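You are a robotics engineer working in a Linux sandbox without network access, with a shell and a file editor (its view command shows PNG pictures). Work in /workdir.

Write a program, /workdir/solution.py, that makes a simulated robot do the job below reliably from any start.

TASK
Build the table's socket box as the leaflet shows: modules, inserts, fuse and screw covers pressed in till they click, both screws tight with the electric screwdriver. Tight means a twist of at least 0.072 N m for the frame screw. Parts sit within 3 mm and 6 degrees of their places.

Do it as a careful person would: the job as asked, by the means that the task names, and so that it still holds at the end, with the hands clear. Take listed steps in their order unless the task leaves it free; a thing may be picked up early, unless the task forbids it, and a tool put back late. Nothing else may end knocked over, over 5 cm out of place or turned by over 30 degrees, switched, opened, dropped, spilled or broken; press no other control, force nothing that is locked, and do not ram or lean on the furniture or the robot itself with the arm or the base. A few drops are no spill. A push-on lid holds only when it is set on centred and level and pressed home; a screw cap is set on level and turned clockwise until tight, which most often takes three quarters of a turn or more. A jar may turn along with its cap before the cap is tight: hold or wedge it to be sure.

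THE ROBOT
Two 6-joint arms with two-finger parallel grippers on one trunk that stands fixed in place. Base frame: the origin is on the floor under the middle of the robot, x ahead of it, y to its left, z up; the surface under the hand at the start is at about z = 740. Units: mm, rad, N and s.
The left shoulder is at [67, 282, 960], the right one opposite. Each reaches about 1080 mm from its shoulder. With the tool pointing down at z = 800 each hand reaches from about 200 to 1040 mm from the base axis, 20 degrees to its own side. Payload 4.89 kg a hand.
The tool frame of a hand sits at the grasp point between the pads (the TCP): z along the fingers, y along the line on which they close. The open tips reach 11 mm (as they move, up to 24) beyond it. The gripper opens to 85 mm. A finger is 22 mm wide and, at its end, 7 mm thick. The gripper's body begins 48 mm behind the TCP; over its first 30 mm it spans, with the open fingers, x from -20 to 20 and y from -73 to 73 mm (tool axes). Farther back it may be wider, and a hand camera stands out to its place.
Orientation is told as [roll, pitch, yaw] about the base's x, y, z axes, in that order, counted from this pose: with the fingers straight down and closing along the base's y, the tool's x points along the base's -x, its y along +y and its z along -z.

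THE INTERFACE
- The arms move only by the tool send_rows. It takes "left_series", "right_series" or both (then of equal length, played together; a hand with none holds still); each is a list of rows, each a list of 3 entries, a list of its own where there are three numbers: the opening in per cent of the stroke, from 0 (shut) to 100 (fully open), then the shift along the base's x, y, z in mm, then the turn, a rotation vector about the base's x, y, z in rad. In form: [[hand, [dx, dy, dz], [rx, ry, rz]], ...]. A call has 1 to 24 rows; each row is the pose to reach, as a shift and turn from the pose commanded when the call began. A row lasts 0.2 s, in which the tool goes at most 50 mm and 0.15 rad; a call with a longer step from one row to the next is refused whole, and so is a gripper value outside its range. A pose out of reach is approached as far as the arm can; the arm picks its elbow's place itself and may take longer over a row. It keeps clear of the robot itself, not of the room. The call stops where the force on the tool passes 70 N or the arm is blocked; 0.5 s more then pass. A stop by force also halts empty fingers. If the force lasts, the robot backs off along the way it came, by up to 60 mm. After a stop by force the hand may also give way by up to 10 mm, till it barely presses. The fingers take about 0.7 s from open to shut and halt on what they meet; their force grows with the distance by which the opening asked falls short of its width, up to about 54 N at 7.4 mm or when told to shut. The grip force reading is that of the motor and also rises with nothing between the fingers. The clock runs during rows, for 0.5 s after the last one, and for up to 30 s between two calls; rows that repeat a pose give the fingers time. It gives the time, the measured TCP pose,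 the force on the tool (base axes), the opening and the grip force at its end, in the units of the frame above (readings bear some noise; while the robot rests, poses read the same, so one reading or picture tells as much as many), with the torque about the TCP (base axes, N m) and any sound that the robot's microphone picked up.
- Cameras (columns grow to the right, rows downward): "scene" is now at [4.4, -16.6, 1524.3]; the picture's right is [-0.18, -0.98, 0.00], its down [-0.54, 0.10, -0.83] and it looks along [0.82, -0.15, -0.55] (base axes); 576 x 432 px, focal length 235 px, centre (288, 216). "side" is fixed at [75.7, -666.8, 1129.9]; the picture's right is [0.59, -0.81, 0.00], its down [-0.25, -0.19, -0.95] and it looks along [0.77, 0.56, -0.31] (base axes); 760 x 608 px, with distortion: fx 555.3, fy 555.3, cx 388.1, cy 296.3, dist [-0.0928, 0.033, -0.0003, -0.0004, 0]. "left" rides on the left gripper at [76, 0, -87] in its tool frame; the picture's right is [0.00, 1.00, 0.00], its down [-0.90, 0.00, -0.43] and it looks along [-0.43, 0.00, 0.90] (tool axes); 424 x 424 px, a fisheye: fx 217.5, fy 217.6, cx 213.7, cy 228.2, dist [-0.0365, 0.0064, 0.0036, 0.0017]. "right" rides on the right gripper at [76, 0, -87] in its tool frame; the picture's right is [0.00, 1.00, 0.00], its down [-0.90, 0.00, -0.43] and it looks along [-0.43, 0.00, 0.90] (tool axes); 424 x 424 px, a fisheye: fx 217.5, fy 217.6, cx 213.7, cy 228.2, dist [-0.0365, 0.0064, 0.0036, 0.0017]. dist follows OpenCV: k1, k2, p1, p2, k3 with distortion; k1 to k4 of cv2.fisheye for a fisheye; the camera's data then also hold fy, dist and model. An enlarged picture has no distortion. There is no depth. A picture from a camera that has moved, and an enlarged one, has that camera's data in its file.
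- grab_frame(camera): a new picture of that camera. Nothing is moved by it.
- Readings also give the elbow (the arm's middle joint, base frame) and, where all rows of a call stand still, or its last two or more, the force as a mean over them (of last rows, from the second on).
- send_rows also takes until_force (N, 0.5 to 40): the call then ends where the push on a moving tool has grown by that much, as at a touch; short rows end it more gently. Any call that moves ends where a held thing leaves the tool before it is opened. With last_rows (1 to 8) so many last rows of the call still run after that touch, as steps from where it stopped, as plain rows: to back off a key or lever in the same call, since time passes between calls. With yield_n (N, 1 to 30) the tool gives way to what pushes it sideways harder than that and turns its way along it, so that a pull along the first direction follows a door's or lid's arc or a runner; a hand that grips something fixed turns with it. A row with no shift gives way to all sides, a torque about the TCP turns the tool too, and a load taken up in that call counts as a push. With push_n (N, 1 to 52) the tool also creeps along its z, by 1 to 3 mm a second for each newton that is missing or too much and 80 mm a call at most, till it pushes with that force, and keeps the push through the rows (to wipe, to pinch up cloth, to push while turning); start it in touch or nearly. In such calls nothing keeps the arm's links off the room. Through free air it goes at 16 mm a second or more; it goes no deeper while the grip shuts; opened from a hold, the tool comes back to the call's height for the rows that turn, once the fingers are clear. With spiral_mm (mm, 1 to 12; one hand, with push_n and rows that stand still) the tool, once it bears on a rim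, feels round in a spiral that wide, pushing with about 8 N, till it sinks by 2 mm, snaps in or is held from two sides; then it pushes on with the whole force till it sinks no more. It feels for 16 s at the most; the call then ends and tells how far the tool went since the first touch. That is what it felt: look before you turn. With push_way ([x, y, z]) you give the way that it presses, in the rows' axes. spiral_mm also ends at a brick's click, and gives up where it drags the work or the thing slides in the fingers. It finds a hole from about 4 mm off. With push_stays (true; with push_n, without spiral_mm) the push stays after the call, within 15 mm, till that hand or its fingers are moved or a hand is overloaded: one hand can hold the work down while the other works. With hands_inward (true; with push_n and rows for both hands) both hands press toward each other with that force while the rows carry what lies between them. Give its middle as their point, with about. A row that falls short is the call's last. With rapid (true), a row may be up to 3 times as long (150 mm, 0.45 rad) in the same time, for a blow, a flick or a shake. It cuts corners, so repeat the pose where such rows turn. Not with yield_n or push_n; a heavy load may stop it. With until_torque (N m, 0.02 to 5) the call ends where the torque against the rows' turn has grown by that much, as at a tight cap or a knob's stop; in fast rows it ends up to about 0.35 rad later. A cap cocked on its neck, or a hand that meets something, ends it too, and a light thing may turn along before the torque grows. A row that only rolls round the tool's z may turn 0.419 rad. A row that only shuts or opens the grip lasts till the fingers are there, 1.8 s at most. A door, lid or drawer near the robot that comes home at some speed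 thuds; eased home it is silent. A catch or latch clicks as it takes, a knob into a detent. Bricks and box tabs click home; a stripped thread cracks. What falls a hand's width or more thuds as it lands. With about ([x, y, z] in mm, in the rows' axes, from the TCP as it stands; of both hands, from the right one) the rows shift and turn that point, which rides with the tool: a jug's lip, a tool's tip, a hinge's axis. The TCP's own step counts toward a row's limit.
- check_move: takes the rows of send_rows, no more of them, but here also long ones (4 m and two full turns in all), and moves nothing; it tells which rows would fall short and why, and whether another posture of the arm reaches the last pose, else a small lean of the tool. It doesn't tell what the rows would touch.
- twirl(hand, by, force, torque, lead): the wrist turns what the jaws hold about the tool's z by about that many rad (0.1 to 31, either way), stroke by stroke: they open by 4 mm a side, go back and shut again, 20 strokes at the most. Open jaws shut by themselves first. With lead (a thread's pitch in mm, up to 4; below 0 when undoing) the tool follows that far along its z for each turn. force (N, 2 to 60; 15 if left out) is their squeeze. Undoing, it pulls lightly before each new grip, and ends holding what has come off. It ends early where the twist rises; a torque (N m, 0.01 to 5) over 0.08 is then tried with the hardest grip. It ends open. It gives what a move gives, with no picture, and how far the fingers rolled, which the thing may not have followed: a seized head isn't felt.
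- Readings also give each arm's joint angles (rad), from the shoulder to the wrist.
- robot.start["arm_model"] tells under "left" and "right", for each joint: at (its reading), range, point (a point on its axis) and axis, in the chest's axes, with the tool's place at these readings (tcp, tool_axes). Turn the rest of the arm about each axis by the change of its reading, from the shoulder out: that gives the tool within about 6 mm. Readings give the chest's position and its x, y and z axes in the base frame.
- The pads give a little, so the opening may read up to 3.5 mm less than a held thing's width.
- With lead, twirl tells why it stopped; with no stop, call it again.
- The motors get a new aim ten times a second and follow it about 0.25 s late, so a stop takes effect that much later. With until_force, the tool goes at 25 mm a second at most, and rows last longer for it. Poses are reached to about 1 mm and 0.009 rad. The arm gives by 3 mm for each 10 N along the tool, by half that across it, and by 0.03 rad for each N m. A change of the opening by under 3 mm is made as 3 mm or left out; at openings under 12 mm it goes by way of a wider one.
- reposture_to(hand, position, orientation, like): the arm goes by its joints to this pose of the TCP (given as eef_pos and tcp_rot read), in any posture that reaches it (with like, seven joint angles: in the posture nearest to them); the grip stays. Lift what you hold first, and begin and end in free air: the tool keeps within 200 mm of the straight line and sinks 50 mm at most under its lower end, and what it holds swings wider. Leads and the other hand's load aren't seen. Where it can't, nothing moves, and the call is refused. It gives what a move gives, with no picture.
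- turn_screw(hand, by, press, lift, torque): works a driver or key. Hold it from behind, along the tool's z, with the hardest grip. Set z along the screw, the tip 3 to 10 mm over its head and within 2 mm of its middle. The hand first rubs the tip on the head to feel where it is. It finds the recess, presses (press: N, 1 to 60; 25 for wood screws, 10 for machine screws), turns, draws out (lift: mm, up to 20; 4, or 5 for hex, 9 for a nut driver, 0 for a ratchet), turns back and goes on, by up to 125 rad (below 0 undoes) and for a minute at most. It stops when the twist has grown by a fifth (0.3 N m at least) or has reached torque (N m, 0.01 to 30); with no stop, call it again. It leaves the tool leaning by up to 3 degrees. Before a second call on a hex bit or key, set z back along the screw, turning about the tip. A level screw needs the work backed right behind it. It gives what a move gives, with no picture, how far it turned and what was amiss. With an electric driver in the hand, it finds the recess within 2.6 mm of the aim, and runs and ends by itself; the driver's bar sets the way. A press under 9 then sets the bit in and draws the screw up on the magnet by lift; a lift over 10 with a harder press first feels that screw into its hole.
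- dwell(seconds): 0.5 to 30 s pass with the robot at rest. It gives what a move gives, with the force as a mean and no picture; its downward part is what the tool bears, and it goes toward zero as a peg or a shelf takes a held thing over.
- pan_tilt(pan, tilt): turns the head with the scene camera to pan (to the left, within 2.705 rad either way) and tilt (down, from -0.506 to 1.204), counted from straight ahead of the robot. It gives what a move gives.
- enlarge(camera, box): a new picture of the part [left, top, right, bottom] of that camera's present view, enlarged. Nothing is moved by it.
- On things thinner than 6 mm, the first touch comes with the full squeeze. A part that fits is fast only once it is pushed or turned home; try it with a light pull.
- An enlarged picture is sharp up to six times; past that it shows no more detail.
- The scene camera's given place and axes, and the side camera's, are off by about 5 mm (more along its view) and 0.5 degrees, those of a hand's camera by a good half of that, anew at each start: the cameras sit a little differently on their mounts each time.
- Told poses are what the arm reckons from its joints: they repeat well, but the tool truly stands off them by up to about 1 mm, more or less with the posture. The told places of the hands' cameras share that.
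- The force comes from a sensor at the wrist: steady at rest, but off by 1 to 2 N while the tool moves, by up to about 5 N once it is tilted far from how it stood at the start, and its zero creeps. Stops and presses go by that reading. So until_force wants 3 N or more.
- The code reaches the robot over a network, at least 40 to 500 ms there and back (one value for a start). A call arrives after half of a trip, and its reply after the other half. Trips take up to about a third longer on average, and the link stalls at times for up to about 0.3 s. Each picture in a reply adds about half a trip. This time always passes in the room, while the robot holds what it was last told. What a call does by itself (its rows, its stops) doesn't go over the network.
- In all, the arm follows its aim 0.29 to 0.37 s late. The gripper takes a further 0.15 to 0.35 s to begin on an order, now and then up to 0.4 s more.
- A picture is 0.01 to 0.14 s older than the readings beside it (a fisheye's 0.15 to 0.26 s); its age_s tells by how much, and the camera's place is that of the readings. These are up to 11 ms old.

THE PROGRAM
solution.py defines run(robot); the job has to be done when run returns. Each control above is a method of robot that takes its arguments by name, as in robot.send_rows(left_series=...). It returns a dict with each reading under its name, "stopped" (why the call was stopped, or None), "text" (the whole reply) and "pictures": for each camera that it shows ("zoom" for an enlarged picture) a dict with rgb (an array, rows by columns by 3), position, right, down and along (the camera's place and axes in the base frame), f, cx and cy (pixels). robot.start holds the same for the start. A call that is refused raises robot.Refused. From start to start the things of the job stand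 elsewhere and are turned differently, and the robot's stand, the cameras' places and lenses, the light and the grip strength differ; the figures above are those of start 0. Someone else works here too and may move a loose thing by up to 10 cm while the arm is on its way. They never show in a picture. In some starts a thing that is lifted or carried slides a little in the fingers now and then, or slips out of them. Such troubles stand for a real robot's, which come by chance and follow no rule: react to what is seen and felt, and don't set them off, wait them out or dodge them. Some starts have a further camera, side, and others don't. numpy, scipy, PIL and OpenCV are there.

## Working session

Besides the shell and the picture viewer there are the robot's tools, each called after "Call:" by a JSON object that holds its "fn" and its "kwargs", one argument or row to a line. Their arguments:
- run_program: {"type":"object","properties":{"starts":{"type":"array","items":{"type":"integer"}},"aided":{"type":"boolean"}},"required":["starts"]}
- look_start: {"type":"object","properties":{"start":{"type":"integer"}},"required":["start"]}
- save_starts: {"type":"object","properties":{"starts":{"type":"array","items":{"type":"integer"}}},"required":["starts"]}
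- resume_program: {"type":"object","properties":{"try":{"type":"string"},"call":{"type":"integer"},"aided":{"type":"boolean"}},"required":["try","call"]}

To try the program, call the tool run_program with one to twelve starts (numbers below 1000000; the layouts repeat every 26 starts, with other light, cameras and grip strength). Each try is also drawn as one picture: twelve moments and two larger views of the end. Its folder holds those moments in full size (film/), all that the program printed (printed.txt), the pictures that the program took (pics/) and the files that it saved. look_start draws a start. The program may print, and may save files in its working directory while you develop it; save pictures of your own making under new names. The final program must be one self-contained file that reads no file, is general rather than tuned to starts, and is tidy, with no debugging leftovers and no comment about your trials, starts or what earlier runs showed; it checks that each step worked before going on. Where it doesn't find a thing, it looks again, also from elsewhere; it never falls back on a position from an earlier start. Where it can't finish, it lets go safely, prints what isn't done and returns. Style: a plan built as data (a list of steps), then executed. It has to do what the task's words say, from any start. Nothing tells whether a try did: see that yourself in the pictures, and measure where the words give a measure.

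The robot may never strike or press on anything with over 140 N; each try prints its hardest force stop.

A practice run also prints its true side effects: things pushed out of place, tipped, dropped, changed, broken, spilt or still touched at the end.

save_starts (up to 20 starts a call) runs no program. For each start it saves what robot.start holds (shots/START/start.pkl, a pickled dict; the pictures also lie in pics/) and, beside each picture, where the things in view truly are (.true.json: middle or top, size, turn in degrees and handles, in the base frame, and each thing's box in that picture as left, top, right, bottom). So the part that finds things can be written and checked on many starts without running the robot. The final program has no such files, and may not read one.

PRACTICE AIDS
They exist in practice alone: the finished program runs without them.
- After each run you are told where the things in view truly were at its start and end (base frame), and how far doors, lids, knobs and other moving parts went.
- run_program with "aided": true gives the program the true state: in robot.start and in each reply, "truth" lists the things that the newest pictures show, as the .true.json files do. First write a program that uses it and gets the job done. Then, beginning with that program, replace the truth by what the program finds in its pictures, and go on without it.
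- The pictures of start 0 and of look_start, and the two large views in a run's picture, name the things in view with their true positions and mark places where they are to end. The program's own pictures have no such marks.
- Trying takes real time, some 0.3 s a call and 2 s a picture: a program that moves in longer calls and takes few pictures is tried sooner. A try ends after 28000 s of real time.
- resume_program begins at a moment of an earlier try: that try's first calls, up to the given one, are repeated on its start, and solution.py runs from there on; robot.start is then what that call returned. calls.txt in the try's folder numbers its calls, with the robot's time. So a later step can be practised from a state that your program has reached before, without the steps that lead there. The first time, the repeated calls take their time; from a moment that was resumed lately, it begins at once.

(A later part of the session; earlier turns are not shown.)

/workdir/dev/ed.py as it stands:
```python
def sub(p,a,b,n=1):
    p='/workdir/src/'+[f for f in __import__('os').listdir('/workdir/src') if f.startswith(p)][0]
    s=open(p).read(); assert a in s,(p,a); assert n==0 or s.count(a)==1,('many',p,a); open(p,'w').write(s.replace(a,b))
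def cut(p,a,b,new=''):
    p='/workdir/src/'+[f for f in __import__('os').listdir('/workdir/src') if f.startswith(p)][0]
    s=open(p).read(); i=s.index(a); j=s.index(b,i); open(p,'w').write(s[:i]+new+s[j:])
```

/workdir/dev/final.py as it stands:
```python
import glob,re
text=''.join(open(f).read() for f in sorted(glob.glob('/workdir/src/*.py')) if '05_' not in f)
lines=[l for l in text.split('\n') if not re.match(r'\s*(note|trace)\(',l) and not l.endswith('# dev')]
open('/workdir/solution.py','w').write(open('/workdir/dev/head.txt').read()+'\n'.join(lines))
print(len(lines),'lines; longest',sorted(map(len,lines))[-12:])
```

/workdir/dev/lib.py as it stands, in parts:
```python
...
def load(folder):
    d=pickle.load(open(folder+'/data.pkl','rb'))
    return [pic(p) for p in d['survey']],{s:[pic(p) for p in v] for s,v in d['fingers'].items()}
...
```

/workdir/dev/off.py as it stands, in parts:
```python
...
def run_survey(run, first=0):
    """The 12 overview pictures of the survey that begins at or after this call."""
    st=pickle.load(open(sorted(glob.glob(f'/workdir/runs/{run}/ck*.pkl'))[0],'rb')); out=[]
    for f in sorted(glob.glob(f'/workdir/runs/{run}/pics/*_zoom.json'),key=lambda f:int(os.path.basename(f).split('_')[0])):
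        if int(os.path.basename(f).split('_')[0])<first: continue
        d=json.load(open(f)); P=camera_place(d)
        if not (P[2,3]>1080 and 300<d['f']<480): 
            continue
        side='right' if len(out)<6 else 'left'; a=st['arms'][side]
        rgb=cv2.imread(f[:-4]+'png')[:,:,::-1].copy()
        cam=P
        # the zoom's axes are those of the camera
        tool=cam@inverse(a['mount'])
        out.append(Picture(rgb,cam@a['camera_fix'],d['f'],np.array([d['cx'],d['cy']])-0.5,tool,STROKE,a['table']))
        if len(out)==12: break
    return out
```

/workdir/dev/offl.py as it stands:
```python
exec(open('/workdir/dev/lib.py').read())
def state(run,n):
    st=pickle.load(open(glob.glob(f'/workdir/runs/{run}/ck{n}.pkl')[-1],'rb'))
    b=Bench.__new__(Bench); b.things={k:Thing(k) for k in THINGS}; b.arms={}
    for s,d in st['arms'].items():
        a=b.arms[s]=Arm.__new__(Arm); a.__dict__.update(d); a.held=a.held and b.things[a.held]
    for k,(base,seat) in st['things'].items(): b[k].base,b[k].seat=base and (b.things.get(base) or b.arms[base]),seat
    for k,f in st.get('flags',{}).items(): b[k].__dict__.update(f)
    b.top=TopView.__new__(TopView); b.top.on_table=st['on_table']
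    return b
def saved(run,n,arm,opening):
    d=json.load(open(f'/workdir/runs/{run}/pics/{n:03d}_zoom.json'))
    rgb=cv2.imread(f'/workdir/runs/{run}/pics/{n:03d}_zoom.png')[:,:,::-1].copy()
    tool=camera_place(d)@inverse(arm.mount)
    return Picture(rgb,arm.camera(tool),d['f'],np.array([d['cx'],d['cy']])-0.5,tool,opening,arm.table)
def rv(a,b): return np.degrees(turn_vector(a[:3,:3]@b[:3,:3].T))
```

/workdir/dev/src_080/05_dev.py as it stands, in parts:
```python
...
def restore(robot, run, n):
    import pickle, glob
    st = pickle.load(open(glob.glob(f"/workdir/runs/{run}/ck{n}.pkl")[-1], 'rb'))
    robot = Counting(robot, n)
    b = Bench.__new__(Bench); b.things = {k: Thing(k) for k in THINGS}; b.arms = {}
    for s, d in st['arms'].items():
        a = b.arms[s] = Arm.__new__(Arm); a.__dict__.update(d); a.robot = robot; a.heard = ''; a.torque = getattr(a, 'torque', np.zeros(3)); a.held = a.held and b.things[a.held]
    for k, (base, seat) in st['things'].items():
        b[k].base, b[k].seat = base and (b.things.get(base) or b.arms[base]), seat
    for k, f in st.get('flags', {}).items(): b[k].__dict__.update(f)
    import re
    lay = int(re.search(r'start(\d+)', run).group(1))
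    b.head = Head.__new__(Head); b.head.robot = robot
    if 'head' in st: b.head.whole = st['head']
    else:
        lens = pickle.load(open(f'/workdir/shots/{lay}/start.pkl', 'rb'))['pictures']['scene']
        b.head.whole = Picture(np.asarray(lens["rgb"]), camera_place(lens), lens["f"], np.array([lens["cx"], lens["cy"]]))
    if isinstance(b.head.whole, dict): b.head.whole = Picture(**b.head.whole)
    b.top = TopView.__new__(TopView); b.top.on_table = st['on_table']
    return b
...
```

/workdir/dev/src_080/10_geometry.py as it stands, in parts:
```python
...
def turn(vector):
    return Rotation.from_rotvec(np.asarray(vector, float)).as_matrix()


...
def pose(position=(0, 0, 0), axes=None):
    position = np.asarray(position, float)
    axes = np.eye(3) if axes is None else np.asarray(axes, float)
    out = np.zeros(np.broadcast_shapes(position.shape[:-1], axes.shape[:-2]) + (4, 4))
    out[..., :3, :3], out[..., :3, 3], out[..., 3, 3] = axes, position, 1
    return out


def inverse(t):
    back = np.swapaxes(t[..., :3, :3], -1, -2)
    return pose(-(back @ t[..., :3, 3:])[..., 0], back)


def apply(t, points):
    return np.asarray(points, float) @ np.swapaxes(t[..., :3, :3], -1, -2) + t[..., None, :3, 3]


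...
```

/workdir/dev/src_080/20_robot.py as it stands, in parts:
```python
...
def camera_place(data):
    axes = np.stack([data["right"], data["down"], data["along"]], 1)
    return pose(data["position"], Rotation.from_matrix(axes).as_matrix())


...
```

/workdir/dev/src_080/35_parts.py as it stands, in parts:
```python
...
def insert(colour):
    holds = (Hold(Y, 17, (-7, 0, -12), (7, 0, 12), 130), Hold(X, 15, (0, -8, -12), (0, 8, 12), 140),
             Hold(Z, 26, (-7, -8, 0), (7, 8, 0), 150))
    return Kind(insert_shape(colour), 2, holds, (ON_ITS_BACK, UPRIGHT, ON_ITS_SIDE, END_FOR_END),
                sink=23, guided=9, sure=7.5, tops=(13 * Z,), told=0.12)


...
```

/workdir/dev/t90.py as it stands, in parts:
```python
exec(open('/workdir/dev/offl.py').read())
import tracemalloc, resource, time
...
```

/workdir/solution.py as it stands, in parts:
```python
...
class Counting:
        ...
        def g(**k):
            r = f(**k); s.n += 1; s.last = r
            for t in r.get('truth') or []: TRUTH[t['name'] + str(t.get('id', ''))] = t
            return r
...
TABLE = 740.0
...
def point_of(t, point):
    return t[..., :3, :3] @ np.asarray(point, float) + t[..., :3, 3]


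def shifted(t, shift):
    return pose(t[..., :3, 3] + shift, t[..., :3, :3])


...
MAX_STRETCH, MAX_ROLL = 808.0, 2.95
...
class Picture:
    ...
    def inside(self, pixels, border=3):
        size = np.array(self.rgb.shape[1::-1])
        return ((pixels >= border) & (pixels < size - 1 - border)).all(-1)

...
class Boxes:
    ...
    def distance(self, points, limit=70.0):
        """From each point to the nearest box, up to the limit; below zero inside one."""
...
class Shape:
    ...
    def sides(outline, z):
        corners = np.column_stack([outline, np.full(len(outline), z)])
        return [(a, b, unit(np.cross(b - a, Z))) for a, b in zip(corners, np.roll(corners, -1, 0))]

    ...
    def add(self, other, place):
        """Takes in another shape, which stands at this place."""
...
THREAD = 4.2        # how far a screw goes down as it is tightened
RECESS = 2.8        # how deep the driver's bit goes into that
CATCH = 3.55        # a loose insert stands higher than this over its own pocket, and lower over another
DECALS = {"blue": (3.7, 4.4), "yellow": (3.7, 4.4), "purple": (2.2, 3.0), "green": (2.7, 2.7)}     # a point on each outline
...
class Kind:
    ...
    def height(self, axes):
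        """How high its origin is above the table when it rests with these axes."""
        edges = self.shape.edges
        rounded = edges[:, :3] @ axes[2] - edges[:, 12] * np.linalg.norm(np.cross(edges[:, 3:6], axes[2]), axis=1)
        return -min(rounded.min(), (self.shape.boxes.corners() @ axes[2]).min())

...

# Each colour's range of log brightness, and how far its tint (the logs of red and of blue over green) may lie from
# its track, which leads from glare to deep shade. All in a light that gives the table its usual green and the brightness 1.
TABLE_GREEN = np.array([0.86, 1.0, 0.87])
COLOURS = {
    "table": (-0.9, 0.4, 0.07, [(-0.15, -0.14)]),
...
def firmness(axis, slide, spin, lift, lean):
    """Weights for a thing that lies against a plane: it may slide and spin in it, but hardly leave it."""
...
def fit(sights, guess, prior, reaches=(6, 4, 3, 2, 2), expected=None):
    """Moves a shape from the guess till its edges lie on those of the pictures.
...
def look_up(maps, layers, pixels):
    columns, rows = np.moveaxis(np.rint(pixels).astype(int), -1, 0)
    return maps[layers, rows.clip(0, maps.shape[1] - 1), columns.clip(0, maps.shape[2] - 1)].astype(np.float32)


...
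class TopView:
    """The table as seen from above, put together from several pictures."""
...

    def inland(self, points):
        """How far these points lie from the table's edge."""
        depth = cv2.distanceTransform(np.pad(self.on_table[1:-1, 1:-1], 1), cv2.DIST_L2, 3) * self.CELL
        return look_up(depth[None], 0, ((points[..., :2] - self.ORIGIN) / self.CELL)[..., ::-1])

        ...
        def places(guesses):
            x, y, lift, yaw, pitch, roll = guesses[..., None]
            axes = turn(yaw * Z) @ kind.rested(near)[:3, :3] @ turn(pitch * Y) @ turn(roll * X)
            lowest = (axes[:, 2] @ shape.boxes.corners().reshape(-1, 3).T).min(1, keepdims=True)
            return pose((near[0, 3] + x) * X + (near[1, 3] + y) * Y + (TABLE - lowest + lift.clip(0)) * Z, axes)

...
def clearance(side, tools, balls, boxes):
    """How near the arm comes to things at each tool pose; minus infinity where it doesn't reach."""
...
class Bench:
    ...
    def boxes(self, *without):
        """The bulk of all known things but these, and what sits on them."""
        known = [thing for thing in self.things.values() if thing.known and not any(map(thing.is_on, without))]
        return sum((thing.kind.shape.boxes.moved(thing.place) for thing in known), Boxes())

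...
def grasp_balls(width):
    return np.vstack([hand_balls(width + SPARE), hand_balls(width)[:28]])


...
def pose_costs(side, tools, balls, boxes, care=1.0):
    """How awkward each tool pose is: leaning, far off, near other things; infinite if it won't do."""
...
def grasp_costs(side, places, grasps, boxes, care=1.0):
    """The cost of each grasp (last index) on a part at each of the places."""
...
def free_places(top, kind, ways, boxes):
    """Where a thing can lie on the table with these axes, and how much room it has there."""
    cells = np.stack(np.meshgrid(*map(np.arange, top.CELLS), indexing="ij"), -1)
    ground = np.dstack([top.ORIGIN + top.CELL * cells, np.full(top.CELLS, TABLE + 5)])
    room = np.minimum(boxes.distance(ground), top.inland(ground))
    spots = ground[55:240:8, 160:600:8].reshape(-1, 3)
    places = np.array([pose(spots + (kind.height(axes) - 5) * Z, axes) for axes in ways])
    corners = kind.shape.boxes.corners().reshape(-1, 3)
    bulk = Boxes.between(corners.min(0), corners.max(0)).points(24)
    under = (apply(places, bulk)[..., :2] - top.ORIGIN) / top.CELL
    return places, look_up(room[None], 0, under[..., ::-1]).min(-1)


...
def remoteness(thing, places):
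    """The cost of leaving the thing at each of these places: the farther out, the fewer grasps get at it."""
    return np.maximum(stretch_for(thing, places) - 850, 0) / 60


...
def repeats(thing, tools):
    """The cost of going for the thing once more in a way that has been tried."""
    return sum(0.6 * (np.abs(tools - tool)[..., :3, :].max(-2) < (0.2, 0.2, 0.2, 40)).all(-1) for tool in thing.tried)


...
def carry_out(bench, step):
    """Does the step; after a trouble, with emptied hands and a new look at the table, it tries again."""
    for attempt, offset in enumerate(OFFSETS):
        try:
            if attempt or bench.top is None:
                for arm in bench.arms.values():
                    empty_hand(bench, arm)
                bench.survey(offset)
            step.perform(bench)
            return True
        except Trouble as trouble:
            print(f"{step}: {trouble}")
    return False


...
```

```bash
cd /workdir; sed -n '1,/^class TopView/p' src/40_vision.py | tail -n +151
```

```text
        before, top, after = (slope[rows, best + k] for k in (-1, 0, 1))
        fraction = np.clip(0.5 * (after - before) / np.maximum(2 * top - before - after, 1e-6), -1, 1)
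        return offsets[best] + 0.5 * fraction, clarity[rows, best]


def firmness(axis, slide, spin, lift, lean):
    """Weights for a thing that lies against a plane: it may slide and spin in it, but hardly leave it."""
    normal = np.outer(axis, axis)
    weights = np.zeros((6, 6))
    weights[:3, :3] = normal / lift ** 2 + (np.eye(3) - normal) / slide ** 2
    weights[3:, 3:] = normal / spin ** 2 + (np.eye(3) - normal) / lean ** 2
    return weights


def fit(sights, guess, prior, reaches=(6, 4, 3, 2, 2), expected=None):
    """Moves a shape from the guess till its edges lie on those of the pictures.

    sights: pairs of a view and the shape that it shows. Gives the pose and the share of the
    edges that were found.
    """
    place, support, pivot = guess, 0.0, None
    expected = guess if expected is None else expected
    for reach in reaches:
        outlines = [(view, *view.outline(shape, place)) for view, shape in sights]
        outlines = [outline for outline in outlines if len(outline[1]) > 5]
        if not outlines:
            return guess, 0.0
        if pivot is None:
            pivot = point_of(inverse(place), np.vstack([outline[1] for outline in outlines]).mean(0))
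        middle, rows = point_of(place, pivot), []
        for view, points, across, weights in outlines:
            picture = view.picture
            pixels = picture.project(points)
            offsets, clarity = view.edge_offsets(pixels, across, reach)
            slopes = np.stack([((picture.project(points + 0.01 * e) - pixels) * across).sum(1) / 0.01
                               for e in (X, Y, Z)], 1)
            noise = math.hypot(0.4, 0.05 * picture.scale(middle))
            rows.append(np.column_stack([slopes, np.cross(points - middle, slopes), offsets]) / noise)
            rows[-1] = np.column_stack([rows[-1], weights, clarity])
        rows = np.vstack(rows)
        jacobian, offsets, weights, clarity = rows[:, :6], rows[:, 6], rows[:, 7], rows[:, 8]
        astray = np.concatenate([point_of(expected, pivot) - middle,
                                 turn_vector(expected[:3, :3] @ place[:3, :3].T)])
        twist = np.zeros(6)
        for width in (2.0 * reach, 1.2 * reach, 0.7 * reach, 0.7 * reach):
            trust = weights * clarity / (1 + ((offsets - jacobian @ twist) / width) ** 2) ** 2
            weighted = jacobian.T * trust * min(1, 60 / weights.sum())
            twist = np.linalg.solve(weighted @ jacobian + prior, weighted @ offsets + prior @ astray)
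        place = twisted(place, twist, middle)
        support = np.average(clarity / (1 + ((offsets - jacobian @ twist) / 3) ** 4), weights=weights)
    return place, support


def edge_maps(picture, spread):
    """For eight directions, how clear an edge runs within `spread` pixels of each pixel, from 0 to 255."""
    if ("edges", spread) not in picture.cache:
        smooth = cv2.GaussianBlur(np.float32(picture.rgb), (0, 0), 0.8)
        slopes = np.stack([cv2.Sobel(smooth, -1, *order) / 4 for order in ((1, 0), (0, 1))], -1)
        energy = (slopes ** 2).sum(-1)
        main = np.take_along_axis(slopes, energy.argmax(2)[..., None, None], 2)[:, :, 0]
        contrast = energy.sum(2) / (smooth.mean(2) + 40) ** 2
        angle, maps = np.arctan2(main[..., 1], main[..., 0]), []
        for k in range(8):
            clarity = contrast / (contrast + 0.14 ** 2) * np.cos(angle - np.float32(k * math.pi / 8)) ** 6
            clarity = cv2.dilate(clarity, np.ones((spread // 2 * 2 + 1,) * 2))
            maps.append(cv2.GaussianBlur(clarity, (0, 0), 0.3 + 0.35 * spread))
        picture.cache["edges", spread] = np.uint8(255 * np.array(maps))
    return picture.cache["edges", spread]


def look_up(maps, layers, pixels):
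    columns, rows = np.moveaxis(np.rint(pixels).astype(int), -1, 0)
    return maps[layers, rows.clip(0, maps.shape[1] - 1), columns.clip(0, maps.shape[2] - 1)].astype(np.float32)


def search(sights, places, shifts, step):
    """Tries every one of the places with every shift, and gives the pose that matches best."""
    best, most = places[0], -1.0
    for place in places:
        edges, colours = [np.zeros((len(shifts), 0))], [np.zeros((len(shifts), 0))]
        for view, shape in sights:
            picture = view.picture
            points, across, weights = view.outline(shape, place)
            if len(points) > 5:
                few = np.flatnonzero(weights > 0.5)[::len(points) // 150 + 1]
                layers = np.rint(np.arctan2(across[few, 1], across[few, 0]) * 8 / math.pi).astype(int) % 8
                spread = min((1, 2, 4, 8), key=lambda n: abs(n - step * picture.scale(points.mean(0))))
                pixels = picture.project(points[few] + shifts[:, None])
                edges.append(look_up(edge_maps(picture, spread), layers, pixels) / 255)
            points, names = view.spots(shape, place)
            for name in set(names):
                pixels = picture.project(points[names == name][::len(points) // 80 + 1] + shifts[:, None])
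                colours.append(look_up(colour_map(picture, name)[None], 0, pixels))
        scores = sum(found.sum(1) / (found.shape[1] + 2) for found in map(np.hstack, (edges, colours)))
        if scores.max() > most:
            best, most = shifted(place, shifts[scores.argmax()]), scores.max()
    return best


def grid(axes, reach, step):
    """Shifts along these axes, up to `reach` either way."""
    steps = np.linspace(-reach, reach, 2 * math.ceil(reach / step) + 1)
    return np.array(list(itertools.product(steps, repeat=len(axes)))) @ np.array(axes)


def colour_share(sights, place, only=None):
    """The share of the shape's visible spots (or of those of one colour) that look as they should."""
    found = [np.zeros(0)]
    for view, shape in sights:
        points, names = view.spots(shape, place)
        for name in set(names) & {only} if only else set(names):
            pixels = view.picture.project(points[names == name])
            found.append(look_up(colour_map(view.picture, name)[None], 0, pixels))
    found = np.concatenate(found)
    return found.sum() / (len(found) + 0.5)


def locate(shape, guess, views, reach, swing, axis=Z, lift=1.0, lean=0.005):
    """Finds a shape that may be `reach` mm and `swing` rad from the guess, square to the axis.

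    Gives its pose, and a score from 0 to 1 for how well the pictures bear it out.
    """
    sights = [(view, shape) for view in views]
    points = np.vstack([view.outline(shape, guess)[0] for view in views] + [np.zeros((0, 3))])
    if len(points) < 10:
        return guess, 0.0
    middle = points.mean(0)
    size = np.linalg.norm(np.cross(points - middle, axis), axis=1).mean() * 1.3
    finest = 1.5 / max(view.picture.scale(middle) for view in views)
    first = unit(np.cross(axis, guess[:3, np.abs(axis @ guess[:3, :3]).argmin()]))
    place, step = guess, max(reach / 8, finest, size * swing / 40)
    while True:
        angles = grid([[1]], min(swing, math.pi), 1.5 * step / size)
        places = [twisted(place, np.concatenate([np.zeros(3), angle * axis]), middle) for angle in angles]
        place = search(sights, places, grid([first, np.cross(axis, first)], reach, step), step)
        if step < 2.5 * finest:
            break
        reach, swing, step = 1.5 * step, min(swing, 2 * step / size), max(step / 3, finest)
    place, support = fit(sights, place, firmness(axis, 3.0, 3.0 / size, min(lift, shape.size / 80), min(lean, 0.6 / shape.size)))
    glare = 0.4 if finest < 0.5 else 0.0        # from close by, glare may wash out a thing's colour
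    return place, math.sqrt(support * max(colour_share(sights, place), glare))


def settle(shape, place, level, views):
    """The best pose of a long shape that lies near this height; its edges fit nearly as well a little nearer or farther off."""
    sights, prior = [(view, shape) for view in views], firmness(Z, 3, 0.05, 0.3, 0.6 / shape.size)
    sight = unit(sum((view.outline(shape, place)[0] - view.picture.eye).sum(0) for view in views))
    fits = [fit(sights, shifted(place, step * sight), prior, expected=pose([*place[:2, 3], level], place[:3, :3]))
            for step in (0, -2.5, 2.5)]
    best, support = max(fits[1:], key=lambda found: found[1])
    return best if support > fits[0][1] + 0.02 else fits[0][0]


def recognise(kind, shape, guesses, views, reach, before, trust=0.0):
    """Tells which way round a thing lies, near one of the guesses; the first counts `trust` more.

    Gives its pose, its score, and how sure that way is: by its lead over the next best, and by its tells.
    Of ways that look the same, the one that is nearest to its pose `before` is taken.
    """
    def apart(a, b):
        return min(gap(twin, b)[1] for twin in a @ alike)

    laden = len(shape.edges) > len(kind.shape.edges)
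    ways, alike = [], kind.alike()[:1 if laden else None]
    for guess in guesses:
        found, _ = locate(shape, guess, views, reach, kind.swing(guess))
        for quarter in range(4):
            place = twisted(found, quarter * math.pi / 2 * np.eye(6)[5], point_of(found, shape.middle))
            if all(apart(place, other) > 0.3 for *_, other in ways):
                place, _ = locate(shape, place, views, 2, 0.02)
                fits = [(view, *locate(shape, place, [view], 1.5, 0.01)) for view in views]
                score = np.mean([score for _, _, score in fits if score] or 0)
                tells = [match - 0.5 for view, seen, _ in fits for match in view.tells(kind.shape, seen)]
                weight = 20 * score + 7 * sum(tells) / (len(tells) + 2) - 0.2 * apart(place, before)
                ways.append((weight + trust * (guess is guesses[0]), score, 10 * np.mean(tells or 1), place))
    ways.sort(key=lambda way: -way[0])
    if DEBUG: print([(round(w, 1), round(s, 2), round(math.degrees(apart(p, DEBUG[0])))) for w, s, _, p in ways[:4]])  # dev
    weight, score, telling, place = ways[0]
    twins = place @ alike[:None if kind.symmetry else 1]
    return min(twins, key=lambda twin: gap(twin, before)[1]), score, min(weight - (ways + [(0,)])[1][0], telling)


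def locate_held(shape, guess, views):
    """Finds a shape between the fingers, where it may have slid or swung; gives its pose and support.

    The pictures tell little along their line of sight, so slides across it, down and out of the hand are tried first.
    """
    def merit(found):
        place, support = found
        return (support + 0.6 * colour_share(sights, place) + 0.25 * np.mean(views[-1].tells(shape, place) or 0.7)
                - 0.035 * np.linalg.norm((place - guess)[:3, 3] * (1, 1, 0.6)) - 0.5 * gap(place, guess)[1])

    sights, picture = [(view, shape) for view in views], views[-1].picture
    closing, sight, slack = picture.tool[:3, 1], picture.place[:3, 2], max(1, gap(picture.tool, guess)[0] / 40)
    snug = firmness(closing, 0.1, 0.001, 0.1, 0.001) / slack ** 2
    fits = [fit(sights, guess, snug)]
    if fits[0][1] < 0.78 or gap(fits[0][0], guess)[0] > 1:
        for way, least, most in ((unit(np.cross(closing, sight)), -7, 7), (-Z, 1, 12), (picture.tool[:3, 2], 1, 12)):
            fits.append(fit(sights, search(sights, [guess], np.arange(least, most, 0.3)[:, None] * way, 0.3), snug))
    if max(support for _, support in fits) < 0.7:
        swung, _ = locate(shape, guess, views, 9, min(0.35, 25 / shape.size), closing, 0.1, 0.001)
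        fits.append(fit(sights, shifted(swung, (guess - swung)[:3, 3] @ sight * sight * (shape.size < 40)), snug))
    return max(fits, key=merit)


def locate_in(pictures, others, shape, guess, swing):
    """Locates a shape in those of the pictures that show most of it."""
    views = [View(picture, others) for picture in pictures]
    shown = np.array([len(view.outline(shape, guess)[0]) for view in views])
    order = [k for k in np.argsort(-shown)[:2 if shape.size < 150 else 6] if shown[k] > 0.3 * shown.max()]
    return locate(shape, guess, [views[k] for k in order], min(4 + shape.size / 9, 16), swing)


class TopView:
```

```bash
cd /workdir; ls | head -30; ls pics | grep -i leaf | head; ls runs | head -40 | tr '\n' ' '; ls shots | wc -l
```

```text
d000.jpg
d000.pkl
dev
pics
runs
shots
solution.py
src
start0
trace.txt
002_start1 003_start0 004_start0 005_start0 006_start2 007_start1 007_start10 007_start14 007_start17 007_start2 007_start3 007_start4 007_start8 008_start2 009_start2 010_start2 011_start2 012_start0 012_start1 012_start10 012_start14 012_start17 012_start2 012_start3 012_start4 012_start8 013_start0 013_start1 013_start10 013_start14 013_start15 013_start16 013_start17 013_start3 013_start6 013_start9 014_start1 014_start14 014_start6 015_start6 26
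```

```bash
cd /workdir; rm -f d000.jpg d000.pkl trace.txt; ls pics | head -30; ls runs/002_start1/pics runs/003_start0/pics | head -30; python3 - <<'E'
import cv2, json, glob, numpy as np
tiles=[]
for s in range(0,26):
    f=f'/workdir/shots/{s}/pics/000_scene.png'
    im=cv2.imread(f)
    t=json.load(open(f.replace('.png','.true.json')))
    things=t if isinstance(t,list) else t.get('things',t)
    L=[x for x in things if 'leaflet' in x['name'] or 'sheet' in x['name']]
    if s==0: print([x['name'] for x in things], L)
    if not L: continue
    l,tp,r,b=[int(v) for v in L[0]['box']]
    tiles.append(cv2.resize(im[max(tp,0):b,max(l,0):r],(240,170),interpolation=cv2.INTER_CUBIC))
print(len(tiles))
while len(tiles)%6: tiles.append(np.zeros_like(tiles[0]))
if tiles: cv2.imwrite('/workdir/pics/m.png',np.vstack([np.hstack(tiles[k:k+6]) for k in range(0,len(tiles),6)]))
E
```

```text
m.png
m1.png
m2.png
m3.png
runs/002_start1/pics:
000_side.png

runs/003_start0/pics:
001_zoom.png
002_zoom.png
005_zoom.png
006_zoom.png
['socket box housing', 'power inlet', 'cable grommet', 'trim frame', 'switch module', 'mains module', 'mains module', 'charger module', 'grey jack carrier', 'beige jack carrier', 'blue network insert', 'yellow network insert', 'purple video insert', 'green audio insert', 'fuse carrier', 'frame screw'] []
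0
```

```bash
cd /workdir; python3 - <<'E'
import cv2, json, glob, os, numpy as np
tiles=[]
for s in range(0,26):
    f=f'/workdir/shots/{s}/pics/000_side.png'
    if not os.path.exists(f): continue
    im=cv2.imread(f)
    tiles.append((s,im))
print([s for s,_ in tiles])
cv2.imwrite('/workdir/pics/m.png',np.hstack([cv2.imread('/workdir/runs/003_start0/pics/001_zoom.png')]))
print(cv2.imread('/workdir/runs/003_start0/pics/001_zoom.png').shape)
E
```

```text
[0, 1, 2, 3, 4, 5, 6, 7, 8, 9, 10, 11, 12, 13, 14, 15, 16, 17, 18, 19, 20, 21, 22, 23, 24, 25]
(432, 576, 3)
```

View /workdir/pics/m.png

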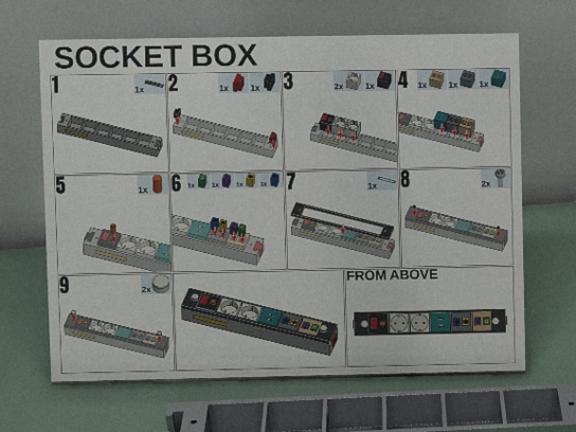

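```bash
cd /workdir; cat > dev/t95.py <<'E'
import cv2, json, glob, os, pickle, re, numpy as np, sys
sys.path.insert(0,'/workdir/dev')
src=''.join(open(f).read() for f in sorted(glob.glob('/workdir/src/*.py')))
exec(open('/workdir/dev/offl.py').read())
tiles=[]; seen={}
for run in sorted(glob.glob('/workdir/runs/0[78]*_start*')):
    s=int(run.split('start')[1]); cks=sorted(int(re.findall(r'ck(\d+)',f)[0]) for f in glob.glob(run+'/ck*.pkl'))
    if cks and s%26 not in seen and cks[0]<80: seen[s%26]=(os.path.basename(run),cks[0])
for lay,(run,ck) in sorted(seen.items()):
    b=state(run,ck); L=b['leaflet'].place
    st=pickle.load(open(f'/workdir/shots/{lay}/start.pkl','rb'))['pictures']
    d=st['side']; P=camera_place(d)
    u,v=np.meshgrid(np.linspace(-215,215,300),np.linspace(150,-15,115))
    pts=apply(L@pose(axes=turn(-0.44*X)),np.stack([u,0*u,v],-1).reshape(-1,3))
    loc=apply(inverse(P),pts)
    K=np.array([[d['f'],0,d['cx']],[0,d.get('fy',d['f']),d['cy']],[0,0,1]])
    px=cv2.projectPoints(loc,np.zeros(3),np.zeros(3),K,np.array(d.get('dist',[0]*5),float))[0].reshape(115,300,2).astype(np.float32)
    im=cv2.remap(np.asarray(d['rgb'])[...,::-1],px,None,cv2.INTER_CUBIC).copy()
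    cv2.putText(im,str(lay),(3,14),0,0.5,(0,255,255),1); tiles.append(im)
print(len(tiles))
while len(tiles)%4: tiles.append(np.zeros_like(tiles[0]))
cv2.imwrite('/workdir/pics/m.png',np.vstack([np.hstack(tiles[k:k+4]) for k in range(0,len(tiles),4)]))
E
python3 dev/t95.py
```

```text
25
```

View /workdir/pics/m.png

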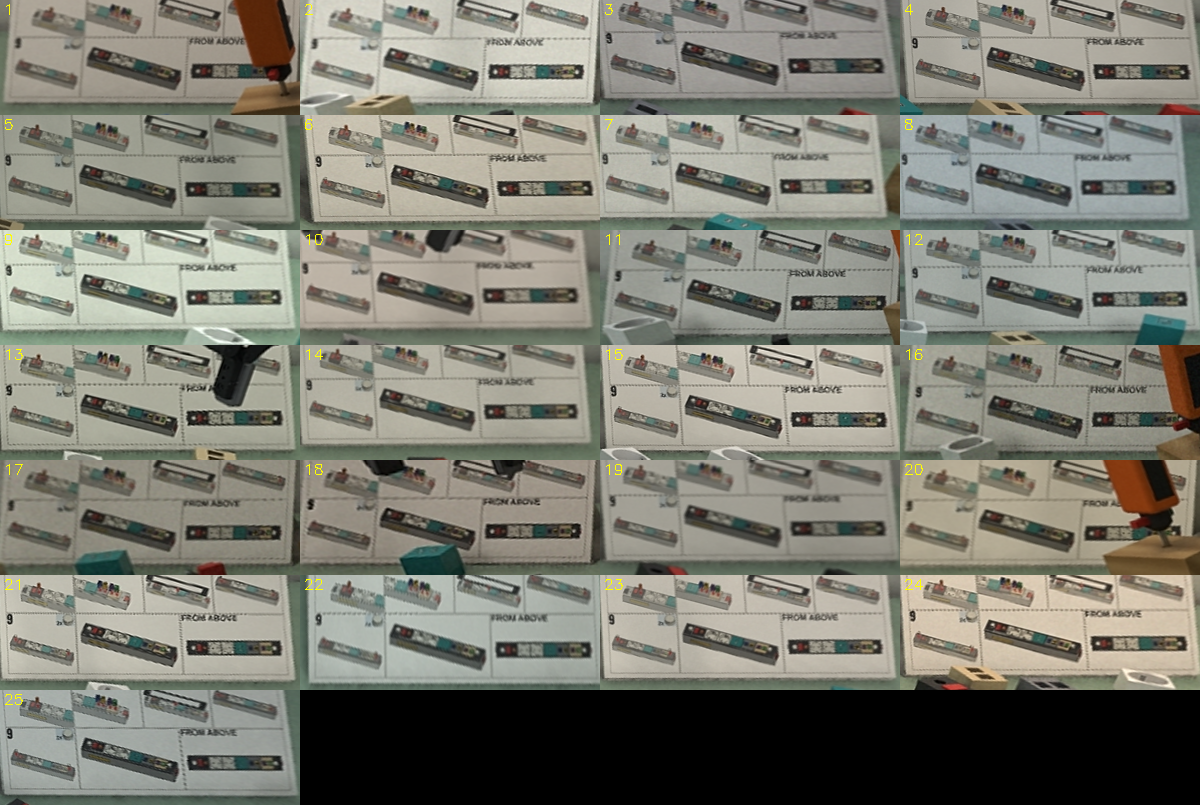

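```bash
cd /workdir; python3 - <<'E'
exec(open('/workdir/dev/ed.py').read())
sub('80','''        except Trouble as trouble:
            print(f"{step}: {trouble}")''','''        except (Trouble, ValueError) as trouble:        # the latter where a picture or a plan leaves nothing to choose from
            print(f"{step}: {trouble}")''')
E
python3 dev/final.py; cat > dev/unused.py <<'E'
import ast, re, collections
src=open('/workdir/solution.py').read(); tree=ast.parse(src)
for fn in [n for n in ast.walk(tree) if isinstance(n,(ast.FunctionDef,))]:
    st=collections.Counter(); ld=set()
    for n in ast.walk(fn):
        if isinstance(n,ast.Name):
            if isinstance(n.ctx,ast.Store): st[n.id]+=1
            else: ld.add(n.id)
        if isinstance(n,ast.AugAssign) and isinstance(n.target,ast.Name): pass
    for k in st:
        if k not in ld and k!='_': print('unused local',fn.name,k)
    for a in fn.args.args:
        if a.arg not in ld and a.arg!='self': print('unused arg',fn.name,a.arg)
names=[n.name for n in ast.walk(tree) if isinstance(n,(ast.FunctionDef,ast.ClassDef))]
for n in tree.body:
    if isinstance(n,ast.Assign):
        names+=[x.id for t in n.targets for x in ast.walk(t) if isinstance(x,ast.Name)]
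    if isinstance(n,(ast.Import,ast.ImportFrom)): names+=[a.asname or a.name for a in n.names]
for k in set(names):
    if len(re.findall(r'\b'+k+r'\b',src))<2 and not k.startswith('__'): print('unused name',k)
attrs={n.attr for n in ast.walk(tree) if isinstance(n,ast.Attribute) and isinstance(n.ctx,ast.Store)}
loads={n.attr for n in ast.walk(tree) if isinstance(n,ast.Attribute) and isinstance(n.ctx,ast.Load)}
print('attrs never read',attrs-loads)
import builtins
defined=set(names)|set(dir(builtins))|{n.id for n in ast.walk(tree) if isinstance(n,ast.Name) and isinstance(n.ctx,ast.Store)}|{a.arg for n in ast.walk(tree) if isinstance(n,ast.arguments) for a in n.args+[x for x in (n.vararg,n.kwarg) if x]}|{n.name for n in ast.walk(tree) if isinstance(n,ast.ExceptHandler)}
print('undefined',{n.id for n in ast.walk(tree) if isinstance(n,ast.Name) and isinstance(n.ctx,ast.Load)}-defined)
E
python3 dev/unused.py; grep -n -i "dev\b\|debug\|truth\|open(\|pickle\|print(\|start [0-9]\|trial\|earlier" solution.py; awk 'length>128' solution.py | wc -l; python3 - <<'E'
import runpy; g=runpy.run_path('/workdir/solution.py'); print(len(g['PLAN']))
E
```

```text
2545 lines; longest [125, 126, 127, 128, 128, 129, 129, 130, 130, 130, 131, 138]
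unused name run
attrs never read set()
undefined set()
2532:            print(f"{step}: {trouble}")
2553:    print("Not done: " + "; ".join(map(str, steps)) if steps else "The socket box is built.")
7
22
```

```bash
cd /workdir; awk 'length>122 {print FILENAME": "FNR": "length": "$0}' solution.py | cut -c1-200; grep -n "^ *#.*\|  # " solution.py | grep -v "# ----" | wc -l; sed -n '/^def press/,/^def fit_in/p' solution.py; sed -n '/^def line_up/,/^def find_hole/p' solution.py
```

```text
solution.py: 564: 124: DECALS = {"blue": (3.7, 4.4), "yellow": (3.7, 4.4), "purple": (2.2, 3.0), "green": (2.7, 2.7)}     # a point on each outline
solution.py: 857: 124: # its track, which leads from glare to deep shade. All in a light that gives the table its usual green and the brightness 1.
solution.py: 1133: 129:     place, support = fit(sights, place, firmness(axis, 3.0, 3.0 / size, min(lift, shape.size / 80), min(lean, 0.6 / shape.size)))
solution.py: 1139: 128:     """The best pose of a long shape that lies near this height; its edges fit nearly as well a little nearer or farther off."""
solution.py: 1292: 125:         """The best match near this pose for a long, thin thing that leans on another or lies on it: its pose and support."""
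solution.py: 1303: 130:                 total, count = total + picture.inside(pixels) * look_up(likeness[None], 0, pixels), count + picture.inside(pixels)
solution.py: 1501: 126:         return [thing for thing in self.things.values() if thing.kind.holds and thing.base is None and thing.seat is not None]
solution.py: 1539: 138:         ground = np.dstack([*np.meshgrid(np.arange(480, 1240, 8), np.arange(-760, 760, 8), indexing="ij"), np.full((95, 190), TABLE + 5)])
solution.py: 1659: 129:         points = [point_of(thing.place, shape.middle)] if shape.size < 100 else [point, *apply(thing.place, [-150 * X, 150 * X])]
solution.py: 1663: 123:         """Takes a close look at a loose thing: just where it lies, and which way round. In doubt, it looks from all sides.
solution.py: 1795: 127:     limits = np.maximum(posture.stretch - MAX_STRETCH + 10, 0) / 5 + np.maximum(np.abs(posture.roll) - MAX_ROLL + 0.15, 0) * 12
solution.py: 1919: 130:         bare = np.array([[pose([700, -400, TABLE + kind.height(rest) + lift], turn(yaw * Z) @ rest) for yaw in (0, 1.6, 3.1, 4.7)]
solution.py: 1949: 131:     leaving = (remoteness(thing, stops) + 2 - boxes.distance(stops[:, :3, 3]) / 35 - 0.4 * stops[:, 2, :3] @ thing.kind.rests[0][2]
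solution.py: 1952: 125:         taking = grasp_costs(side, thing.place, pinches, boxes) + pinches.costs + repeats(thing, thing.place @ pinches.tools)
solution.py: 2111: 124:         halt = thing.upset and attempt == 0 and (thing.lodged or thing.place[2, 2] < 0.9)     # to see it better in the open
solution.py: 2140: 128:     unfit = (room < 10) | (spare < 15) | (thing.name == "housing") & (np.abs(places[..., 1, 3]) > 150)    # both arms work on it
solution.py: 2248: 124:     room = clearance(arm.side, shifted(arm.tool, -depths[:, None] * Z), grasp_balls(round(arm.opening)), bench.boxes(thing))
solution.py: 2315: 125:             thing.seat, thing.lodged, thing.upset = shifted(home, height / len(kind.tops) * Z), height > kind.sink / 2, False
solution.py: 2334: 124:         cost = pose_costs(side, shifted(carrier.place @ seat, 3 * Z)[None], grasp_balls(hold.width), bench.boxes(insert))[0]
solution.py: 2404: 130:     """Lifts the bit out of a screw. The twist that is left clamps it there, so the hand yields to that while it pulls lightly."""
solution.py: 2531: 124:         except (Trouble, ValueError) as trouble:        # the latter where a picture or a plan leaves nothing to choose from
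69
def press(bench, thing, seat):
    """Presses the thing home with the finger tips, ever harder, till it clicks or is down."""
    kind, standing = thing.kind, thing.seat[2, 3] - seat[2, 3]
    home = shifted(thing.seat, -standing * Z)
    for point in kind.tops:
        thing.seat = home
        arm, tool = finger_on(bench, thing, point)
        thing.seat = shifted(home, standing * Z)
        over = highest(kind.shape.boxes) - point[2] + kind.sink + HOVER
        bench.spread(arm, kind.pressing)
        bench.travel(arm, shifted(tool, over * Z))
        arm.heard = ""
        touched = arm.feel(over + 6)
        height = arm.tool[2, 3] - tool[2, 3]
        for force in (20, 30, 40, 52) if touched and height < max(standing, 0) + 4 else ():
            arm.push(force)
            height = arm.tool[2, 3] - tool[2, 3]
            thing.clicked |= "snap" in arm.heard
            if height < 1.5 and (thing.clicked or not kind.clicks):
                break
        arm.reach(shifted(tool, over * Z))
        if not touched:
            thing.lose()
            raise Trouble(f"the {thing.name} is not in its place")
        if height > 2.2 or kind.clicks and not thing.clicked:
            thing.seat, thing.lodged, thing.upset = shifted(home, height / len(kind.tops) * Z), height > kind.sink / 2, False
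            raise Trouble(f"the {thing.name} does not go home")
    thing.seat = home


def fit_in(bench, thing, base, seat):
def line_up(bench, arm, base, seat):
    """Holds the thing at this seat on the base, by what the hand's camera shows of both."""
    thing, root, shape = arm.held, base.root, arm.held.kind.shape
    bench.travel(arm, base.place @ seat @ inverse(thing.seat))
    for _ in range(4):
        pictures = photos_of(arm, thing, -thing.kind.height(UPRIGHT) * Z, shape.size / 2 + 22)
        see_held(bench, arm, pictures)
        if np.mean(View(pictures[0], bench.boxes(thing)).tells(shape, thing.place) or 1) < thing.kind.told:
            thing.upset = True
            raise Trouble(f"the {thing.name} is held the wrong way round")
        bench.confirm(root, pictures, 4.0)
        if base is not root:
            sights = [(View(pictures[0], bench.boxes(base)), bench.whole(base))]
            place, _ = fit(sights, base.place, firmness(Z, 0.3, 0.5 / base.kind.shape.size, 0.05, 0.001), (5, 3, 2))
            base.put(place, base.base)
        distance, angle = gap(base.place @ seat, thing.place)
        arm.reach(base.place @ seat @ inverse(thing.seat))
        if distance < 1.5 and angle < 0.02:
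            return


def aim_bit(bench, arm, base, seat):
    """Holds the driver at this seat on the base. Its body hides the bit from the hand's camera,
    so a touch beside the place tells the bit's height, and the head's camera the rest."""
    driver, root, ground, target = arm.held, base.root, base.base or base, base.place @ seat
    aside = math.copysign(13, (inverse(ground.place) @ target)[0, 3]) * ground.place[:3, 0]
    bench.travel(arm, shifted(target, aside + HOVER * Z) @ inverse(driver.seat))
    if arm.touch(35) is None:
        raise Trouble(f"the bit does not meet the {ground.name}")
    error = highest(ground.kind.shape.boxes) - (inverse(ground.place) @ driver.place)[2, 3]
    driver.put(shifted(driver.place, error * Z), arm)
    arm.reach(shifted(target, aside) @ inverse(driver.seat))
    arm.reach(target @ inverse(driver.seat))
    picture = bench.head.photo(target[:3, 3] + 20 * Z, arm)
    view = View(picture, bench.boxes(root))
    place, score = locate(bench.whole(root), root.place, [view], 24, 0.02, lift=0.1)
    picture.place = shifted(picture.place, (target - place @ inverse(root.place) @ target)[:3, 3])
    place, support = locate(driver.kind.shape, driver.place, [View(picture)], 10, 0, lift=0.1)
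    if min(score, support) > 0.5:       # else the arm is in the view, and the bit has to feel its way
        driver.put(shifted(driver.place, (place - driver.place)[:3, 3]), arm)
        arm.reach(target @ inverse(driver.seat))


def find_hole(bench, arm, stand, seat):
```

```bash
cd /workdir; python3 - <<'E'
exec(open('/workdir/dev/ed.py').read())
sub('35','''DECALS = {"blue": (3.7, 4.4), "yellow": (3.7, 4.4), "purple": (2.2, 3.0), "green": (2.7, 2.7)}     # a point on each outline
''','''# For each insert, a point on the outline of the print on its top
DECALS = {"blue": (3.7, 4.4), "yellow": (3.7, 4.4), "purple": (2.2, 3.0), "green": (2.7, 2.7)}
''')
sub('35','''RECESS = 2.8        # how deep the driver's bit goes into that
''','''RECESS = 2.8        # how deep the driver's bit goes into its head
''')
sub('40','''# Each colour's range of log brightness, and how far its tint (the logs of red and of blue over green) may lie from
# its track, which leads from glare to deep shade. All in a light that gives the table its usual green and the brightness 1.
''','''# Each colour's range of log brightness, and how far its tint (the logs of red and of blue over green)
# may lie from its track, which leads from glare to deep shade. All in a light that gives the table
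# its usual green and the brightness 1.
''')
sub('40','''    place, support = fit(sights, place, firmness(axis, 3.0, 3.0 / size, min(lift, shape.size / 80), min(lean, 0.6 / shape.size)))
''','''    prior = firmness(axis, 3.0, 3.0 / size, min(lift, shape.size / 80), min(lean, 0.6 / shape.size))
    place, support = fit(sights, place, prior)
''')
sub('40','''    """The best pose of a long shape that lies near this height; its edges fit nearly as well a little nearer or farther off."""
''','''    """The best pose of a long shape near this height; its edges fit nearly as well a little nearer or farther off."""
''')
sub('40','''        """The best match near this pose for a long, thin thing that leans on another or lies on it: its pose and support."""
''','''        """The best match near this pose for a long, thin thing that leans or lies on another: its pose and support."""
''')
sub('40','''                total, count = total + picture.inside(pixels) * look_up(likeness[None], 0, pixels), count + picture.inside(pixels)
''','''                shown = picture.inside(pixels)
                total, count = total + shown * look_up(likeness[None], 0, pixels), count + shown
''')
sub('55','''        return [thing for thing in self.things.values() if thing.kind.holds and thing.base is None and thing.seat is not None]
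''','''        return [thing for thing in self.things.values() if thing.kind.holds and thing.base is None and thing.known]
''')
sub('55','''        ground = np.dstack([*np.meshgrid(np.arange(480, 1240, 8), np.arange(-760, 760, 8), indexing="ij"), np.full((95, 190), TABLE + 5)])
        reach = thing.kind.shape.size / 3 + 25
''','''        ground, reach = TopView.floor_plan()[::4, ::4], thing.kind.shape.size / 3 + 25
''')
sub('40','''    def inland(self, points):
''','''    @classmethod
    def floor_plan(cls):
        """For each cell, its point just over the table."""
        cells = np.stack(np.meshgrid(*map(np.arange, cls.CELLS), indexing="ij"), -1)
        return np.dstack([cls.ORIGIN + cls.CELL * cells, np.full(cls.CELLS, TABLE + 5)])

    def inland(self, points):
''')
sub('60','''    cells = np.stack(np.meshgrid(*map(np.arange, top.CELLS), indexing="ij"), -1)
    ground = np.dstack([top.ORIGIN + top.CELL * cells, np.full(top.CELLS, TABLE + 5)])
''','''    ground = top.floor_plan()
''')
sub('55','''        points = [point_of(thing.place, shape.middle)] if shape.size < 100 else [point, *apply(thing.place, [-150 * X, 150 * X])]
''','''        ends = apply(thing.place, [-150 * X, 150 * X])
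        points = [point_of(thing.place, shape.middle)] if shape.size < 100 else [point, *ends]
''')
sub('55','''        """Takes a close look at a loose thing: just where it lies, and which way round. In doubt, it looks from all sides.
''','''        """Looks closely at a loose thing, in doubt from all sides: just where it lies, and which way round.
''')
sub('60','''    limits = np.maximum(posture.stretch - MAX_STRETCH + 10, 0) / 5 + np.maximum(np.abs(posture.roll) - MAX_ROLL + 0.15, 0) * 12
''','''    limits = (np.maximum(posture.stretch - MAX_STRETCH + 10, 0) / 5
              + np.maximum(np.abs(posture.roll) - MAX_ROLL + 0.15, 0) * 12)
''')
sub('60','''        bare = np.array([[pose([700, -400, TABLE + kind.height(rest) + lift], turn(yaw * Z) @ rest) for yaw in (0, 1.6, 3.1, 4.7)]
                         for rest in better_rests(thing) for lift in lifts])
''','''        bare = np.array([[pose([700, -400, TABLE + kind.height(rest) + lift], turn(yaw * Z) @ rest)
                          for yaw in (0, 1.6, 3.1, 4.7)] for rest in better_rests(thing) for lift in lifts])
''')
sub('60','''    leaving = (remoteness(thing, stops) + 2 - boxes.distance(stops[:, :3, 3]) / 35 - 0.4 * stops[:, 2, :3] @ thing.kind.rests[0][2]
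               + np.linalg''','''    leaving = (remoteness(thing, stops) + 2 - boxes.distance(stops[:, :3, 3]) / 35
               - 0.4 * stops[:, 2, :3] @ thing.kind.rests[0][2]
               + np.linalg''')
sub('60','''        taking = grasp_costs(side, thing.place, pinches, boxes) + pinches.costs + repeats(thing, thing.place @ pinches.tools)
''','''        taking = grasp_costs(side, thing.place, pinches, boxes) + pinches.costs
        taking += repeats(thing, thing.place @ pinches.tools)
''')
sub('70','''        halt = thing.upset and attempt == 0 and (thing.lodged or thing.place[2, 2] < 0.9)     # to see it better in the open
''','''        halt = thing.upset and attempt == 0 and (thing.lodged or thing.place[2, 2] < 0.9)     # for a look in the open
''')
sub('70','''    unfit = (room < 10) | (spare < 15) | (thing.name == "housing") & (np.abs(places[..., 1, 3]) > 150)    # both arms work on it
''','''    one_sided = (thing.name == "housing") & (np.abs(places[..., 1, 3]) > 150)      # both arms work on it
    unfit = (room < 10) | (spare < 15) | one_sided
''')
sub('70','''    room = clearance(arm.side, shifted(arm.tool, -depths[:, None] * Z), grasp_balls(round(arm.opening)), bench.boxes(thing))
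''','''    way_in = shifted(arm.tool, -depths[:, None] * Z)
    room = clearance(arm.side, way_in, grasp_balls(round(arm.opening)), bench.boxes(thing))
''')
sub('70','''            thing.seat, thing.lodged, thing.upset = shifted(home, height / len(kind.tops) * Z), height > kind.sink / 2, False
''','''            thing.seat = shifted(home, height / len(kind.tops) * Z)
            thing.lodged, thing.upset = height > kind.sink / 2, False
''')
sub('70','''        cost = pose_costs(side, shifted(carrier.place @ seat, 3 * Z)[None], grasp_balls(hold.width), bench.boxes(insert))[0]
''','''        tool = shifted(carrier.place @ seat, 3 * Z)
        cost = pose_costs(side, tool[None], grasp_balls(hold.width), bench.boxes(insert))[0]
''')
sub('70','''    """Lifts the bit out of a screw. The twist that is left clamps it there, so the hand yields to that while it pulls lightly."""
''','''    """Lifts the bit out of a screw. The twist that is left clamps it, so the hand yields to that and pulls lightly."""
''')
sub('80','''        except (Trouble, ValueError) as trouble:        # the latter where a picture or a plan leaves nothing to choose from
''','''        except (Trouble, ValueError) as trouble:        # the latter where a search leaves nothing to choose from
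''')
E
python3 dev/final.py; python3 dev/unused.py; awk 'length>120 {print FNR": "length": "$0}' solution.py | cut -c1-200
python3 - <<'E'
import runpy, numpy as np
g=runpy.run_path('/workdir/solution.py')
a=g['TopView'].floor_plan()[::4,::4]
b=np.dstack([*np.meshgrid(np.arange(480, 1240, 8), np.arange(-760, 760, 8), indexing="ij"), np.full((95, 190), 745)])
print(a.shape, np.array_equal(a,b))
E
```

```text
2561 lines; longest [119, 119, 120, 120, 120, 120, 121, 122, 122, 122, 122, 122]
unused name run
attrs never read set()
undefined set()
371: 122:         grids = [itertools.product(*(np.linspace(-h, h, 2 + int(2 * h / spacing)) for h in half)) for half in self.halves]
1652: 122:                          + 0.1 * np.arccos(-tools[:, 2, 2].clip(-1, 1)) + 0.3 * ~Posture(side, shifted(tools, 50 * Z)).ok)
1889: 122:     """Where the arm can set down what it holds with the least effort; with a rank, the place that comes after so many."""
1931: 122:         stages = [taking.min((0, 1)), *(grasp_costs("right", bare, grasps, Boxes()).min(1) + grasps.costs), direct.min(0)]
2059: 122:     """Pushes a thing that lies too near others out into the open, with the shut fingers; False if none gets behind it."""
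2351: 121:         options.append((cost + 0.2 * hold.closing[0] + 0.2 * (bench.arms[side].aim[0, 3] < 500), side, hold.width, seat))
(95, 190, 3) True
```

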